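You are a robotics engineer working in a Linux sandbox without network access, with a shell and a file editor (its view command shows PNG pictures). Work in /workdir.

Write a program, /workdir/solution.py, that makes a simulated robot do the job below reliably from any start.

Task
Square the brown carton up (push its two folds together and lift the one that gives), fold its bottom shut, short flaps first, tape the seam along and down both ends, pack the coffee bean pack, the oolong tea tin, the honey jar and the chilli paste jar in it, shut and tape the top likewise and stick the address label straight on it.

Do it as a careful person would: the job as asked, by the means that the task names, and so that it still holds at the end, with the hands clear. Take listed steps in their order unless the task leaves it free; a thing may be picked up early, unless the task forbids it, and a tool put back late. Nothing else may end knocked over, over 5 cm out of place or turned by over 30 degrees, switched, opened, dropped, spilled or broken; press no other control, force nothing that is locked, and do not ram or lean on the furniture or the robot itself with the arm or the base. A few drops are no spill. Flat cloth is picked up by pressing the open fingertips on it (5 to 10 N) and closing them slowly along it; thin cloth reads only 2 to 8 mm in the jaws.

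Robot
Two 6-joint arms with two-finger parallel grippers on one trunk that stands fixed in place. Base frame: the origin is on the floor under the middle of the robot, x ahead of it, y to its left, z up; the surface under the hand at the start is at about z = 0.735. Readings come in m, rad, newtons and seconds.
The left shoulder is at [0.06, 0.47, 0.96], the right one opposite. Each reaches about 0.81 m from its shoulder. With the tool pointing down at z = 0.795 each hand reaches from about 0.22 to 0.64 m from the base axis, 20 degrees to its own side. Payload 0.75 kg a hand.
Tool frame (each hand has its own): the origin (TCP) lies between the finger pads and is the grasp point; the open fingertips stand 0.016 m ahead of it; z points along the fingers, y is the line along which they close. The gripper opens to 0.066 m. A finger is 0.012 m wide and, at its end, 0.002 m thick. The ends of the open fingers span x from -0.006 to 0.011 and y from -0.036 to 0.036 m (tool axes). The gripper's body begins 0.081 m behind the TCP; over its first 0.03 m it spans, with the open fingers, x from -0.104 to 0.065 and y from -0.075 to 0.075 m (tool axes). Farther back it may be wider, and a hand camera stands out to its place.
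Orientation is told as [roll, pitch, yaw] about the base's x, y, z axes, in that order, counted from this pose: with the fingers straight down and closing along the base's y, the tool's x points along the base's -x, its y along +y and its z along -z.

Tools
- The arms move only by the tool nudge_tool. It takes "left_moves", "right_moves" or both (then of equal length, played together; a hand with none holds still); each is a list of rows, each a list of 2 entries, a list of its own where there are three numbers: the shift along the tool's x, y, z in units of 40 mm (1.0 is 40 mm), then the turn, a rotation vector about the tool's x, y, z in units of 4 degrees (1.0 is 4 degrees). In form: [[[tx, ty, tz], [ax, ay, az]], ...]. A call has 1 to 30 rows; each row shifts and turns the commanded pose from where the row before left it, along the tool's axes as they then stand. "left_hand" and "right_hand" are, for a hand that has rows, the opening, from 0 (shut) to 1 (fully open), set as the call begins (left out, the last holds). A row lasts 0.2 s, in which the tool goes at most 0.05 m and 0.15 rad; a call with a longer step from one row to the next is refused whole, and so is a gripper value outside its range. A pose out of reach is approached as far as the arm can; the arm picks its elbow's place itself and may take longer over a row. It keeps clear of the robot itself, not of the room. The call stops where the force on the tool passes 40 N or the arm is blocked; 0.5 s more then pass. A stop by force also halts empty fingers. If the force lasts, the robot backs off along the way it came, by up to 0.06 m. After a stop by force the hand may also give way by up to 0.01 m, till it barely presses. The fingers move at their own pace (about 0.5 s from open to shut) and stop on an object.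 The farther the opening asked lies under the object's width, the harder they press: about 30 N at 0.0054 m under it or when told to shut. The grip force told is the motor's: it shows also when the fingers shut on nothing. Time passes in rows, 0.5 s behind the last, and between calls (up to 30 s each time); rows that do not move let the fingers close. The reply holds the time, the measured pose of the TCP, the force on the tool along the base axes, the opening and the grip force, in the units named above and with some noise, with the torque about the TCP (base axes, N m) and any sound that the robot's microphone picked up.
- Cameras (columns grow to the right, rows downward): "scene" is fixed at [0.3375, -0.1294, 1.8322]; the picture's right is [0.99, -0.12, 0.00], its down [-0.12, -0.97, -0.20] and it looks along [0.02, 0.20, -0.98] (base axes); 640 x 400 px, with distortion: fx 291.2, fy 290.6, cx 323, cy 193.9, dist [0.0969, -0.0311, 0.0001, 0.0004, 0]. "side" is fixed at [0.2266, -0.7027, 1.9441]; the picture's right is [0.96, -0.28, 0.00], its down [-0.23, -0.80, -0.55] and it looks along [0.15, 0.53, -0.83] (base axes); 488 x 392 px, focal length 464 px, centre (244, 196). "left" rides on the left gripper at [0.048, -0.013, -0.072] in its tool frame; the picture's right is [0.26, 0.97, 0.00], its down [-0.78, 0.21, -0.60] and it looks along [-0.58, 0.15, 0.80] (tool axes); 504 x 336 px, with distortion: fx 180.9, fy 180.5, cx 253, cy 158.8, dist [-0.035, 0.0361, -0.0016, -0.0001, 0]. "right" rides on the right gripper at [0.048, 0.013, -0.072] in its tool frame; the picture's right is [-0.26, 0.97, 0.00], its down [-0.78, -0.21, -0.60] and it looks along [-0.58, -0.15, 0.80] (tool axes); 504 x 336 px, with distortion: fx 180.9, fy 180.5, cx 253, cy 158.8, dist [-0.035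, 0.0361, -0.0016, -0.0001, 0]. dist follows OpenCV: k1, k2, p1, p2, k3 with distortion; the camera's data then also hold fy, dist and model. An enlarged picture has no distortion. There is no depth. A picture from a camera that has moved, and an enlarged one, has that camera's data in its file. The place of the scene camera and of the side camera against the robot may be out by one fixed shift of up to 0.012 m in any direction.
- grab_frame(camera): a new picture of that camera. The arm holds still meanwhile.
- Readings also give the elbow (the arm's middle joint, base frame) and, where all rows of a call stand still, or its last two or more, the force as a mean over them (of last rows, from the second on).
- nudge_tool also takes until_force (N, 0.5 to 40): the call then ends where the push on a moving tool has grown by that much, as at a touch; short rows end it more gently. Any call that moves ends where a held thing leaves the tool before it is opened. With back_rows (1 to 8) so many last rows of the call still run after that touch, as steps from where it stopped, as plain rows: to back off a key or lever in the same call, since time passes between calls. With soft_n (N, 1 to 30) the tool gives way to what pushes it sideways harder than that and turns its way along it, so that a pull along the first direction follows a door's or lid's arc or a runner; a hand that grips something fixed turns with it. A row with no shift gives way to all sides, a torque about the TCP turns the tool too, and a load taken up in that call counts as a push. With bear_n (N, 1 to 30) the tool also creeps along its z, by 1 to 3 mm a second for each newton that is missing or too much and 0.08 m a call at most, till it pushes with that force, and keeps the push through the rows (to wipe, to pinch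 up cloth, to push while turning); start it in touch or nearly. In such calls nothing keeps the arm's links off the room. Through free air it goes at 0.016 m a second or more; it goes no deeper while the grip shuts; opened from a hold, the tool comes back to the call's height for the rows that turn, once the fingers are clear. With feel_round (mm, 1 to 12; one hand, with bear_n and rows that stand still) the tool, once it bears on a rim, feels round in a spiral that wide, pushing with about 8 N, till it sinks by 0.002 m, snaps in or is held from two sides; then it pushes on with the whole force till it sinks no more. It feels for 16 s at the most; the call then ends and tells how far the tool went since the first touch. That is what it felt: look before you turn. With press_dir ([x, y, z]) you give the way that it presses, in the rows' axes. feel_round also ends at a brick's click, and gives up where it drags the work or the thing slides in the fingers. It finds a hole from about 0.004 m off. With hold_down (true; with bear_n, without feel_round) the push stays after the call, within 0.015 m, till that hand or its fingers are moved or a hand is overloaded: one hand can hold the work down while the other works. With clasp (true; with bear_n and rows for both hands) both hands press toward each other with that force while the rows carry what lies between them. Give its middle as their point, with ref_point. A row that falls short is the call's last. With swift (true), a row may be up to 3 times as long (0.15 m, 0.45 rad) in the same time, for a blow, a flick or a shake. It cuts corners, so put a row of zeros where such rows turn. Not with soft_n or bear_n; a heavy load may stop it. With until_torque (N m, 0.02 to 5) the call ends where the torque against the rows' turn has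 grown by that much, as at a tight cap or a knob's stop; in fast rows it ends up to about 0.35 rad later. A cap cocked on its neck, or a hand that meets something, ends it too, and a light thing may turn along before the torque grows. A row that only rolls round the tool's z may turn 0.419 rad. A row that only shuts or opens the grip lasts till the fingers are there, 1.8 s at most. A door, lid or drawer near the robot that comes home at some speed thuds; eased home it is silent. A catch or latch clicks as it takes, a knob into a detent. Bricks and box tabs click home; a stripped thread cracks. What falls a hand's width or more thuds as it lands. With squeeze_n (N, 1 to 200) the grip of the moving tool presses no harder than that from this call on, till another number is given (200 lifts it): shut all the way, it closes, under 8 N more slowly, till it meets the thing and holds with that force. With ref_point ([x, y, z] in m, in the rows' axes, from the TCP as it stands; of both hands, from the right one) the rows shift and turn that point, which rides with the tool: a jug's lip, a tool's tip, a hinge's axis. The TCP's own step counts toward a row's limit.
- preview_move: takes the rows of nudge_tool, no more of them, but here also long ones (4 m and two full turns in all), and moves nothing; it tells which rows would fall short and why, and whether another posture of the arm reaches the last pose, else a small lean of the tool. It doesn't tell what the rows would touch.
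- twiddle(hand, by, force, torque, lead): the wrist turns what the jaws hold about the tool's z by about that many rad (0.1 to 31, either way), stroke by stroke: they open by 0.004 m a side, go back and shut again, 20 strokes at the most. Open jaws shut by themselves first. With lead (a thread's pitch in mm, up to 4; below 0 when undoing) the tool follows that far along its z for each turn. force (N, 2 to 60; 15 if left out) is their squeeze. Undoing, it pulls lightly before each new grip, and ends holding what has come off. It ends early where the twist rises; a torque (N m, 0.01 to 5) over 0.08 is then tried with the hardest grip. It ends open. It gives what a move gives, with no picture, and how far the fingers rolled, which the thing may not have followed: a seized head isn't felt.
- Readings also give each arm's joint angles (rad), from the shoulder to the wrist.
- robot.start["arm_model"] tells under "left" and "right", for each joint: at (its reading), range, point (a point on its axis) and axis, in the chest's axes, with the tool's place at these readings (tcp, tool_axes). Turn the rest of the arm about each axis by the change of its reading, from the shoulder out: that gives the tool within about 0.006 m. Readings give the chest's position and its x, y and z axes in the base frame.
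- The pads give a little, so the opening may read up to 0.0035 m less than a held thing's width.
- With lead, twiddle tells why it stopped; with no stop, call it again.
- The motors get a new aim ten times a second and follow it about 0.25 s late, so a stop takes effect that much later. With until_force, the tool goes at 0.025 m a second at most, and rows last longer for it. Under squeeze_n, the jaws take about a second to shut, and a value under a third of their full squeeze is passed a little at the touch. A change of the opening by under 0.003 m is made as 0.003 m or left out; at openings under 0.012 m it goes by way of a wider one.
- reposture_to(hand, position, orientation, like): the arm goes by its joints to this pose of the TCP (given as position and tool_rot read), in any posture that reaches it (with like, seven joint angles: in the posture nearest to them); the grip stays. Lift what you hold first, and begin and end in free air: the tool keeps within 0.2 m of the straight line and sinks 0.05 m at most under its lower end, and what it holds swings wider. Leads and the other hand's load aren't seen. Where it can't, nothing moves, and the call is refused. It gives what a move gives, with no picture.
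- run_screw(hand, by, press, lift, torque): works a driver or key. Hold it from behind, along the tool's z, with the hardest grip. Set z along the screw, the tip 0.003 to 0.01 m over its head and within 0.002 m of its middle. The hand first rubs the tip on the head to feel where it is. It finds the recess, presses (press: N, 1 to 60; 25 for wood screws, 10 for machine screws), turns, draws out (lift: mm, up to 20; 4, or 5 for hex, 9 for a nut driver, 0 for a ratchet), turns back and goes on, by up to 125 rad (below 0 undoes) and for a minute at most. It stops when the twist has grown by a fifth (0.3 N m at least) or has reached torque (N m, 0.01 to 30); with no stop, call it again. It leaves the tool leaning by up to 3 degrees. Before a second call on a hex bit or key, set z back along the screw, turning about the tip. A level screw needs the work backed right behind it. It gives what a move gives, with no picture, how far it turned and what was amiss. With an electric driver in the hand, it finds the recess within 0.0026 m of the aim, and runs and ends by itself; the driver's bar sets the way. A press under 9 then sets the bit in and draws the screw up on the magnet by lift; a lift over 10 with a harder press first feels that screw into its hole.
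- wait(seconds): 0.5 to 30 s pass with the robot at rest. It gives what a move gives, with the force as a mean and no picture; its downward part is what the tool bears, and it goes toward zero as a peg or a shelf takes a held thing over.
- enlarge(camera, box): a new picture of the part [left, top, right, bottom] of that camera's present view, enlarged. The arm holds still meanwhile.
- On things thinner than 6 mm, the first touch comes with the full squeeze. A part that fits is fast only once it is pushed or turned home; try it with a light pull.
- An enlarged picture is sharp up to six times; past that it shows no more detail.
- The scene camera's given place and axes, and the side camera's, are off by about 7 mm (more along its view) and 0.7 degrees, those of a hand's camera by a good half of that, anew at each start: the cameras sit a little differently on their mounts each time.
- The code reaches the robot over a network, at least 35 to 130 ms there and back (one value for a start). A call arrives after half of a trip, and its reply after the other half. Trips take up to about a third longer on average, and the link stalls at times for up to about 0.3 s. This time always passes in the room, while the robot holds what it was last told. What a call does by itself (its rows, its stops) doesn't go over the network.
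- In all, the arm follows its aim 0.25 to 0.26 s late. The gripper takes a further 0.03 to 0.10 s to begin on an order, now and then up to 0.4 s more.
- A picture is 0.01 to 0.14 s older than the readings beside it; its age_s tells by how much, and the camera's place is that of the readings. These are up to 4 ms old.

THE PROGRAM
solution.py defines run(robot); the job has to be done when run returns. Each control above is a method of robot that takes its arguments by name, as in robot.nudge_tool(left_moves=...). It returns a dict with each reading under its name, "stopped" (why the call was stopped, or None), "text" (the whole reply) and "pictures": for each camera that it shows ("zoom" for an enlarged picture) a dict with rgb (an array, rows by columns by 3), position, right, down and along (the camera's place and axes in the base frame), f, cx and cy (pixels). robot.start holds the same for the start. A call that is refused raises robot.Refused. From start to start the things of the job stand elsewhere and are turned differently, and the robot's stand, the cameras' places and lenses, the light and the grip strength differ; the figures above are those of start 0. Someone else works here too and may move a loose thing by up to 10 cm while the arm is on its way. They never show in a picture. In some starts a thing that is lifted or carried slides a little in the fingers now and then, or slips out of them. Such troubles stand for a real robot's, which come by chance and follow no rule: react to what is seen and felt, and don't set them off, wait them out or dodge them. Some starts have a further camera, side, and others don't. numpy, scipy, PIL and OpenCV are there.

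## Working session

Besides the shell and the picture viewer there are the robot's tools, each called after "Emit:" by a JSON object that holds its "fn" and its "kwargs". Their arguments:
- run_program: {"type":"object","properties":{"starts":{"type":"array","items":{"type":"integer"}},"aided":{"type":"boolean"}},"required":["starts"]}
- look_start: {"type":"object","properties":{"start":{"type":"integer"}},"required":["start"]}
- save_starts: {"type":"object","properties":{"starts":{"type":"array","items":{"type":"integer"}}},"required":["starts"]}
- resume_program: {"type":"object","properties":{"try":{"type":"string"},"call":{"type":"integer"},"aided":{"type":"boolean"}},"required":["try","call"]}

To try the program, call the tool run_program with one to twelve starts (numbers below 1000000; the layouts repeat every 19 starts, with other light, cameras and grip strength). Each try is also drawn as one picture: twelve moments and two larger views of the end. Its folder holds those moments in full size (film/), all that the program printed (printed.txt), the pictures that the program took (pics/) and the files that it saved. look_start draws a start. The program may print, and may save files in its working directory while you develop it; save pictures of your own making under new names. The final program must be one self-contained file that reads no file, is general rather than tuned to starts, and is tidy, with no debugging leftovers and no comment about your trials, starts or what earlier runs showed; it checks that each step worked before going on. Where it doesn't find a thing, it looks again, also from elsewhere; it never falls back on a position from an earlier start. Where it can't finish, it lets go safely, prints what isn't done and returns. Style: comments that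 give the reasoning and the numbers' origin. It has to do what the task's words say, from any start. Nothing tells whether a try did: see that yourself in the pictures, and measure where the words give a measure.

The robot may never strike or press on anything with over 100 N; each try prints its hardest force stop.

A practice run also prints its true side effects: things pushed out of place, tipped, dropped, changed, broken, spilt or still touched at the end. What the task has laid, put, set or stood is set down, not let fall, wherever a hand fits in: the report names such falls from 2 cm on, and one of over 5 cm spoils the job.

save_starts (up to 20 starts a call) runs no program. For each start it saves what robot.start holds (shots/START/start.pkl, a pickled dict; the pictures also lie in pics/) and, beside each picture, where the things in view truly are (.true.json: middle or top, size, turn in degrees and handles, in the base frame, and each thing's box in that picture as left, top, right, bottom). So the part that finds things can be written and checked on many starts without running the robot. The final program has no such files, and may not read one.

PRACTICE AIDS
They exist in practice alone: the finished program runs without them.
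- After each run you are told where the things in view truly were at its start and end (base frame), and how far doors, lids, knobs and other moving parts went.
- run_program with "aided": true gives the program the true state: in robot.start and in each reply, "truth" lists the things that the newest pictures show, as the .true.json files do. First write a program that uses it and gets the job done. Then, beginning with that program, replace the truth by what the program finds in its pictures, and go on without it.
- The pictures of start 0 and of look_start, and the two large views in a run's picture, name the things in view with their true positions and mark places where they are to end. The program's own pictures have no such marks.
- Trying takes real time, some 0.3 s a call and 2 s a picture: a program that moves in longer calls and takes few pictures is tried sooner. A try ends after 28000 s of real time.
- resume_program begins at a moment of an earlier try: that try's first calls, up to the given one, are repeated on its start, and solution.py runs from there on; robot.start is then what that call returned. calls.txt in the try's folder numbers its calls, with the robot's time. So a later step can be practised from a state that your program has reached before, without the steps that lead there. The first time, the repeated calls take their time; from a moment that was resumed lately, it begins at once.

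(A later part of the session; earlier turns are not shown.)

```bash
cd /workdir && cat x/devtools.py
```

```text
# appended after the sources in dev builds
import pickle,json,os,time,sys,glob,copy,traceback
np.set_printoptions(precision=4,suppress=True,linewidth=190)
_LOG=None
QUIET=[True]
DRY=bool(os.environ.get('DRY'))
def P(*a):
    global _LOG
    if _LOG is None: _LOG=open('log.txt','a')
    print(*a,file=_LOG,flush=True)
def log_move(rig,hands,tag=None):
    r=rig.reading
    if not DRY and not r['stopped'] and 'out of reach' not in r['text']:
        with open('moves.pkl','ab') as f:
            for h in hands: a=rig.arms[h]; pickle.dump((h,a.command,rig.joints(h),a.goal,a.way,rig.force(h),vec(*r[h+'_ft_torque']),len(a.load)),f)
    extra=[l for l in r['text'].split('\n') if not l.startswith(('time','left_','right_','chest','left joints','right joints','stops so far')) and l]
    if tag: extra.append(tag)
    if QUIET[0] and not extra: return
    if extra and all(e.startswith('heard') for e in extra) and QUIET[0]: P(f'   #{rig.robot.n}',*extra); return
    for h in hands:
        (p,R),(gp,gR)=rig.pose(h),rig.goal(h)
        P(f"#{rig.robot.n} t={r['time']} {h[0]} {np.round(gp,3)} e{np.round((p-gp)*1000).astype(int)} r{np.round(rotvec(R@gR.T)/DEG,1)} F{rig.force(h)} w{r[h+'_width']} {r[h+'_finger_force']} q{np.round(rig.joints(h),2)}")
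    if extra: P('   !!',[f.name for f in traceback.extract_stack()[:-1] if f.name in Job.__dict__ or f.name in('travel','swing','settle')][-3:],extra)
_M=[1]
def log_choice(what,best): _M[0]=best[0]; P('   CHOICE',what,round(best[0],2),best[1] and np.round(best[1][0],3) if isinstance(best[1] and best[1][0],float) else str(best[1] and best[1][0]).replace('np.float64',''))
FRAME=[0,0,0]
def mine(t):
    t=dict(t); R=rot_z(FRAME[0]*DEG); f=lambda p:[round(float(v),4) for v in R@vec(*p)+vec(FRAME[1],FRAME[2],0)]
    for k in('centre','pivot','top'):
        if k in t: t[k]=f(t[k])
    if 'handles' in t: t['handles']=[f(p) for p in t['handles']]
    if 'yaw' in t: t['yaw']=round(t['yaw']+FRAME[0],1)
    return t
class Counted:
    def __init__(s,robot,n=0): s._r=robot; s.n=n; s.start=robot.start; s.Refused=robot.Refused; s.truth={}; s._t(robot.start)
    def _t(s,r):
        if r.get('truth'): s.truth={t['name'].replace('brown carton ',''):mine(t) for t in r['truth']}
    def __getattr__(s,k):
        f=getattr(s._r,k)
        def g(**kw):
            r=f(**kw); s.n+=1; s._t(r); return r
        return g
def truths(start):
    tr={}
    for f in glob.glob(f'/workdir/shots/{start%19}/pics/*.true.json')+glob.glob(f'/workdir/shots/{start%19+19}/pics/*.true.json'):
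        d=json.load(open(f))
        for t in (d if isinstance(d,list) else d.get('things',d)): tr[t['name']]=t
    return {n:mine(t) for n,t in tr.items()}
def true_pose(T,name):
    "pose in my conventions of gun, label, flat carton, goods"
    t=T.get({'gun':'red tape gun','label':'address label','carton':'brown carton'}.get(name,name))
    if not t: return None
    c=vec(*t['centre']); R=rot_z((t['yaw']+(90 if name in('label','carton') else 0))*DEG)
    if name=='gun': return c-R@vec(-.036,-.0095,0),R
    if name=='carton': return vec(*(c+R@vec(0,-.075,0))[:2],TABLE+FLAT[2]),R
    return (c,R) if name=='label' else (c-Z*GOODS[name][2]/2,R)
def true_carton(T,guess):
    "the true carton in the frame nearest to the guess, and which flaps were listed"
    th=next((T[n]['now'] if n!='back wall' else 180-T[n]['now'] for n in('left wall','right wall','back wall') if n in T),90-guess.skew)*DEG
    up=vec(np.cos(th),0,np.sin(th))*WIDE
    loc={'brown carton':-up,'back wall':up,'left wall':-X*LONG,'right wall':X*LONG}
    for e,s in(('bottom',-1),('top',1)):
        for n,p in(('front',Y*s*.051-up),('back',Y*s*.051+up),('left',vec(-LONG,s*.046,0)),('right',vec(LONG,s*.046,0))): loc[f'{n} {e} flap']=p
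    names=[n for n in loc if n in T]
    A=np.array([loc[n] for n in names]);B=np.array([T[n]['pivot' if 'flap' in n else 'centre'] for n in names])
    if len(A)<3 or np.linalg.svd(A-A.mean(0))[1][1]<.02: return None,None
    R=Rotation.align_vectors(B-B.mean(0),A-A.mean(0))[0].as_matrix(); c=B.mean(0)-R@A.mean(0)
    axes=min((np.c_[np.cross(R[:,0]*a,R[:,1]*b),R[:,0]*a,R[:,1]*b] for a in(1,-1) for b in(1,-1)),key=lambda m:norm(rotvec(m.T@guess.top[1])))
    d=axes.T@R@up; ang=[list(guess.upper),list(guess.lower)]; known=np.zeros((2,4),bool)
    for n in names:
        if 'flap' in n:
            p=axes.T@R@loc[n]; e=int(p[2]<0); i=(0 if p[0]>0 else 1) if n[0] in 'fb' else (2 if p[1]>0 else 3); ang[e][i]=round(T[n]['now'],1); known[e,i]=True
    return Carton((c+axes[:,2]*HALF_HIGH,axes),np.arctan2(-d[1]*np.sign(d[0]),abs(d[0]))/DEG,tuple(ang[0]),tuple(ang[1])),known
def show(c):
    z=c.top[1][:,2]
    return f"{np.round(c.top[0],3)} yaw {heading(c.top[1][:,1])/DEG-90:.1f} tilt {np.arccos(np.clip(z[2],-1,1))/DEG:.0f} skew {c.skew:.0f} up {np.round(c.upper).astype(int)} low {np.round(c.lower).astype(int)}"
def gunpose(rig,grasp,hand='right'):
    "grasp (tool in gun frame) refitted from the truth"
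    g=rig.robot.truth.get('red tape gun')
    if not g: P('   (no gun truth)'); return grasp
    tool=rig.pose(hand)
    def mk(x): return grasp[0]+vec(x[0],0,x[1]),rot_y(x[2])@grasp[1]@rot(vec(x[3],0,x[4]))
    def res(x):
        G=compose(tool,invert(mk(x)))
        return np.r_[place(G,vec(-.036,-.0095,0))-g['centre'],place(G,vec(-.128,-.026,0))-g['handles'][0],x[:2]*.2,x[3:]*.01]
    f=least_squares(res,np.zeros(5)); out=mk(f.x); z=out[1][:,2]
    P('   GUN phi',round(np.arctan2(z[0],-z[2])/DEG,1),'at',out[0],'wobble',np.round(f.x[3:]/DEG,1),'res',np.round(f.fun[:6]*1000),'w',rig.width(hand))
    return out
def pack_view(v):
    v=copy.copy(v); v.rgb=cv2.imencode('.jpg',v.rgb,[cv2.IMWRITE_JPEG_QUALITY,96,cv2.IMWRITE_JPEG_SAMPLING_FACTOR,cv2.IMWRITE_JPEG_SAMPLING_FACTOR_444])[1]; return v
def records(path):
    out=[]
    with open(path+'/rec.pkl','rb') as f:
        while True:
            try: out.append(pickle.load(f))
            except EOFError: return out
def unpack(r):
    v=copy.copy(r['view']); v.rgb=cv2.imdecode(v.rgb,1); return v
class Recording:
    "mix-in: notes, records and checkpoints"
    step=''
    def record(s,kind,name,view,**more):
        rig=s.rig; T=rig.robot.truth; true,known=true_carton(T,s.carton) if T else (None,None)
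        r=dict(kind=kind,name=name,step=s.step,n=rig.robot.n,view=pack_view(view),T=T,guess=s.carton,true=true,known=known,at=dict(s.at),wood=s.wood,
               tools={h:rig.pose(h) for h in HANDS},q={h:rig.joints(h)+rig.arms[h].offset for h in HANDS},w={h:rig.width(h) for h in HANDS},load=len(rig.arms['right'].load),**more)
        with open('rec.pkl','ab') as f: pickle.dump(r,f)
        return r
    def carton_view(s): return s.cameras.zoom(place(s.carton.top,-Z*.04),.24)
    def note(s,tag,skew=None):
        if DRY: return
        rig=s.rig; r=s.record('note',tag,s.carton_view()); t=f"   > #{rig.robot.n} {tag}: "+(show(r['true']) if r['true'] else '?')
        if tag.startswith('label') and 'address label' in r['T']: l=r['T']['address label']; t+=f" label {l['centre']} {l['yaw']} {l['tilt']} {l['foot_top_z']}"
        if s.step in [n.split()[0] for n in GOODS]: t+=str([(l['centre'],l['yaw'],l['tilt']) for n,l in r['T'].items() if n.startswith(s.step)])
        P(t,*[np.round(rig.miss(h)*1000).astype(int) for h in HANDS],[rig.width(h) for h in HANDS])
        if skew is not None and r['true'] and abs(r['true'].skew-skew)>15: raise Trouble('DEV: not opened')
    def stage(s,name):
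        if DRY: return
        job=s.job; rb=s.rig.robot; s.rig.robot=None
        pickle.dump((job,rb.n,list(FRAME)),open(f'ck_{name}.pkl','wb')); s.rig.robot=rb; P('CK',name,rb.n,'t',s.rig.reading['time'])
class DevEyes(Recording,Eyes):
    "carton and held gun from the truth, the rest by sight"
    def carton_truth(s,r):
        true=r['true']
        if true is None:
            T=dict(r['T'])
            for cam in('side','scene'): s.rig.robot.grab_frame(camera=cam); T.update(s.rig.robot.truth)
            true=true_carton(T,s.carton)[0]
        if true is None and s.carton.top[1][2,2]<.5:
            t=T['brown carton']; R=rot_z(wrap(t['yaw']*DEG+np.pi/2,np.pi)); true=s.carton._replace(**lying_at((vec(*t['centre'][:2],TABLE)+R@Y*.111,R),s.carton.skew))
        return true
    def level(s,c):
        yaw=heading(c.top[1][:,1])-np.pi/2
        return c._replace(top=(c.top[0],rot_z(yaw)@(np.eye(3) if c.top[1][2,2]>.7 else rot_y(-np.pi/2))))
    def look(s,name):
        if DRY: return s.carton.top if name=='carton' else s.at[name]
        if name=='carton' and s.step=='square':
            s.carton_view(); T=dict(s.rig.robot.truth)
            if not any(n in T for n in('left wall','right wall','back wall')): s.rig.robot.grab_frame(camera='scene'); T=s.rig.robot.truth
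            th=next((T[n]['now'] if n!='back wall' else 180-T[n]['now'] for n in('left wall','right wall','back wall') if n in T),90-s.carton.skew)
            s.carton=s.carton._replace(skew=90-th if th>5 else 88)
        if name=='carton' and s.carton.skew<84:
            true=s.carton_truth(s.record('look',name,s.carton_view())); d=(true.top[0]-s.carton.top[0])*1000
            P('   CARTON',show(true),'off',np.round(d).astype(int))
            z=true.top[1][:,2]@s.carton.top[1][:,2]
            if z<.95 or abs(true.skew-s.carton.skew)>25 and s.step!='square' or np.abs(np.subtract(true.upper,s.carton.upper)).max()>32: raise Trouble('DEV: carton is not as expected: '+show(s.carton))
            s.carton=s.level(true); return s.expect()
        near=s.at[name][0]; reach={"carton":0.3,"gun":0.24}.get(name,0.17); v=s.cameras.zoom(near,reach); r=s.record('look',name,v)
        score,pose=s.FINDERS[name]([v],s.wood,near,(reach,reach+.05)); t=true_pose(r['T'],name)
        err=t and np.round(np.r_[(pose[0]-t[0])[:2]*1000,wrap(heading(pose[1][:,0])-heading(t[1][:,0]),np.pi)/DEG],1)
        P('   LOOK',name,round(score,2),pose[0],'moved',np.round((pose[0]-near)*1000),'err',err)
        if t and norm(err[:2])>5: pose=t; P('   !! sight is off; truth taken')
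        s.enter(name,pose); return s.carton.top if name=='carton' else pose
    def moved(s,name):
        if DRY: return False
        if name=='carton':
            r=s.record('moved',name,s.carton_view()); true=s.carton_truth(r); d=apart(true.top,s.carton.top)
        else:
            r=s.record('moved',name,s.cameras.zoom(s.at[name][0],.24 if name=='gun' else .17)); T=dict(r['T'])
            T.update(s.record('hand',name,s.cameras.from_hand('left' if name in GOODS else 'right')[0])['T']); t=true_pose(T,name)
            d=(norm((t[0]-s.at[name][0])[:2]),0) if t else (0,0)
        if d[0]>.012 or d[1]>.12: P('   !! MOVED',name,np.round(d,3)); return True
    def gun_in_hand(s,grasp):
        if DRY: return GUN_GRASP[0],rot_y(-float(os.environ.get('PHI',27))*DEG)@GUN_GRASP[1]
        v=s.cameras.from_hand('right')[0]; out=gunpose(s.rig,grasp); s.record('gun','gun',v,grasp=out,before=grasp); return out
def fit_frame(eyes):
    eyes.rig.robot.grab_frame(camera='scene'); T=eyes.rig.robot.truth
    pairs=[(true_pose(T,n)[0][:2],p[0][:2]) for n,p in eyes.at.items() if true_pose(T,n)]; a,b=map(np.array,zip(*pairs))
    f=least_squares(lambda x:(a@rot_z(x[0]*DEG)[:2,:2].T+x[1:]-b).ravel()*1000,np.zeros(3),loss='soft_l1'); FRAME[:]=f.x; P('FRAME',f.x,'res',np.round(f.fun))
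def new_job(robot,kind=DevEyes,cache=True):
    if DRY:
        rig=Rig(Counted(robot)); eyes=kind(rig); job=eyes.job=Job(rig,eyes)
        rig.room.things,eyes.at,eyes.corner,eyes.carton=pickle.load(open(f'/workdir/x/lay/{robot.number%19}.pkl','rb')); job.park(*HANDS); return job
    rig=Rig(Counted(robot)); eyes=kind(rig); job=eyes.job=Job(rig,eyes); c=eyes.cameras
    f='/workdir/x/cache/%s.pkl'%'_'.join('%.4f'%v for v in c.given.pose[0])
    if cache and os.path.exists(f):
        c.scene_error,c.mount_error,arms=pickle.load(open(f,'rb'))
        for h in HANDS: rig.arms[h].offset,rig.arms[h].base=arms[h]
        rig.room.put("all", BASE, (vec(0.6, 0, 0.78), vec(0.6, 1, 0.05)), (vec(0.8, 0, 0.87), vec(0.17, 0.8, 0.17)),(vec(0.8, 0.8, 1), vec(0.31, 0.29, 1)))
        job.park(*HANDS); rig.room.remove('all'); eyes.take_stock()
    else:
        job.get_ready()
        out=(c.scene_error,c.mount_error,{h:(rig.arms[h].offset,rig.arms[h].base) for h in HANDS})
        try: pickle.dump(out,open(f,'wb'))
        except OSError: pickle.dump(out,open('cache_'+os.path.basename(f),'wb'))
    if robot.start.get('truth'): fit_frame(eyes)
    eyes.stage('ready'); return job
def resume(robot,run,name,kind=None):
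    job,n,FRAME[:]=pickle.load(open(f'/workdir/runs/{run}/ck_{name}.pkl','rb'))
    job.rig.robot=Counted(robot,n); Fake.rig=job.rig
    if kind: job.eyes.__class__=kind
    return job
def go(job,first=None,last=None):
    steps=job.steps(); names=[n for n,_ in steps]
    for name,step in steps[names.index(first) if first else 0:names.index(last)+1 if last else None]:
        job.eyes.step=name; P('STEP',name)
        try: step()
        except Exception as e:
            if not isinstance(e,Trouble): P(traceback.format_exc()); DRY and traceback.print_exc()
            P('TROUBLE',name,e); job.eyes.note('trouble')
            if DRY: print('TROUBLE',name,e)
            return False
        job.eyes.stage(name)
    job.eyes.note('end'); return True
class Fake:
    "kinematic stand-in for dry runs of experiments"
    Refused=type('Refused',(Exception,),{})
    def __init__(s,start):
        s.number=start; s.start=pickle.load(open(f'/workdir/shots/{start%19}/start.pkl','rb')); s.start.pop('truth',0)
        s.r=dict(s.start); s.r['text']=''; s.r['stopped']=None; s.rows=0
    def _go(s,**kw):
        for h in HANDS:
            s.r[h+'_joint angles']=np.insert(Fake.rig.arms[h].goal,2,0); s.r[h+'_position']=forward(h,Fake.rig.arms[h].goal)[0]
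            if h+'_hand' in kw: s.r[h+'_width']=kw[h+'_hand']*MAX_OPENING
        s.rows+=max(len(kw.get('left_moves',[])),len(kw.get('right_moves',[])))+3
        return dict(s.r)
    nudge_tool=reposture_to=wait=_go
_init=Rig.__init__
def _init2(s,*a): _init(s,*a); Fake.rig=s
Rig.__init__=_init2
_track=Arm.track
def _track2(s,poses,start):
    out=_track(s,poses,start)
    if out is None and sys._getframe(1).f_code.co_name=='move':
        for i,p in enumerate(poses):
            q=s.solve(p,start)
            if q is None or slack(q)<.04 or np.abs(q-start).max()>.7: P('TRACK FAIL',s.hand,i,len(poses),p[0],'z',p[1][:,2],'q',q,'from',start); break
            start=q
    return out
Arm.track=_track2
_choose=Rig.choose
def explain(s,options,routes_of,what,skip,opening):
    best=None; reach={}
    for o in options:
        routes=routes_of(o); sk=tuple(skip)+tuple(routes); ms={h:s.merit(h,r,sk,opening) for h,r in routes.items()}; m=min(v[0] for v in ms.values())
        m-=.01*sum(not postures(h,p) for h,r in routes.items() for p in r)
        if best is None or m>best[0]: best=m,o,routes,ms,sk
    m,o,routes,ms,sk=best; out=f'WHY {what} {m:.2f} {o}'.replace('np.float64','')
    for hand,(mm,tr) in ms.items():
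        if tr is None: out+=f' | {hand} no track '+str([round(max(map(slack,postures(hand,p)),default=-9),2) for p in routes[hand]])
        elif mm<1:
            B=np.array([s.arms[hand].balls(q,s.width(hand) if opening is None else opening) for q in tr]); g={n:s.room.gaps(B,[k for k in s.room.things if k!=n]) for n in s.room.things if n not in sk}
            k=int(np.argmin([slack(q) for q in tr]))
            out+=f' | {hand} slack {slack(tr[k]):.2f} @{k}/{len(tr)} '+(str(np.round(tr[k],1)) if slack(tr[k])<.2 else '')+' '.join(f'{n[:6]} {v.min()*1000:.0f}@{v.min(1).argmin()} b{v.min(0).argmin()}' for n,v in g.items() if v.min()<.012)
    P(out)
    if DRY: print(out)
def _choose2(s,options,routes_of,what,skip=(),opening=None,least=-0.4):
    try: out=_choose(s,options,routes_of,what,skip,opening,least)
    except Trouble:
        explain(s,options,routes_of,what,skip,opening)
        raise
    if os.environ.get('WHY') and os.environ['WHY'] in what and _M[0]<.6: explain(s,[out[0]],routes_of,what,skip,opening)
    return out
Rig.choose=_choose2
```

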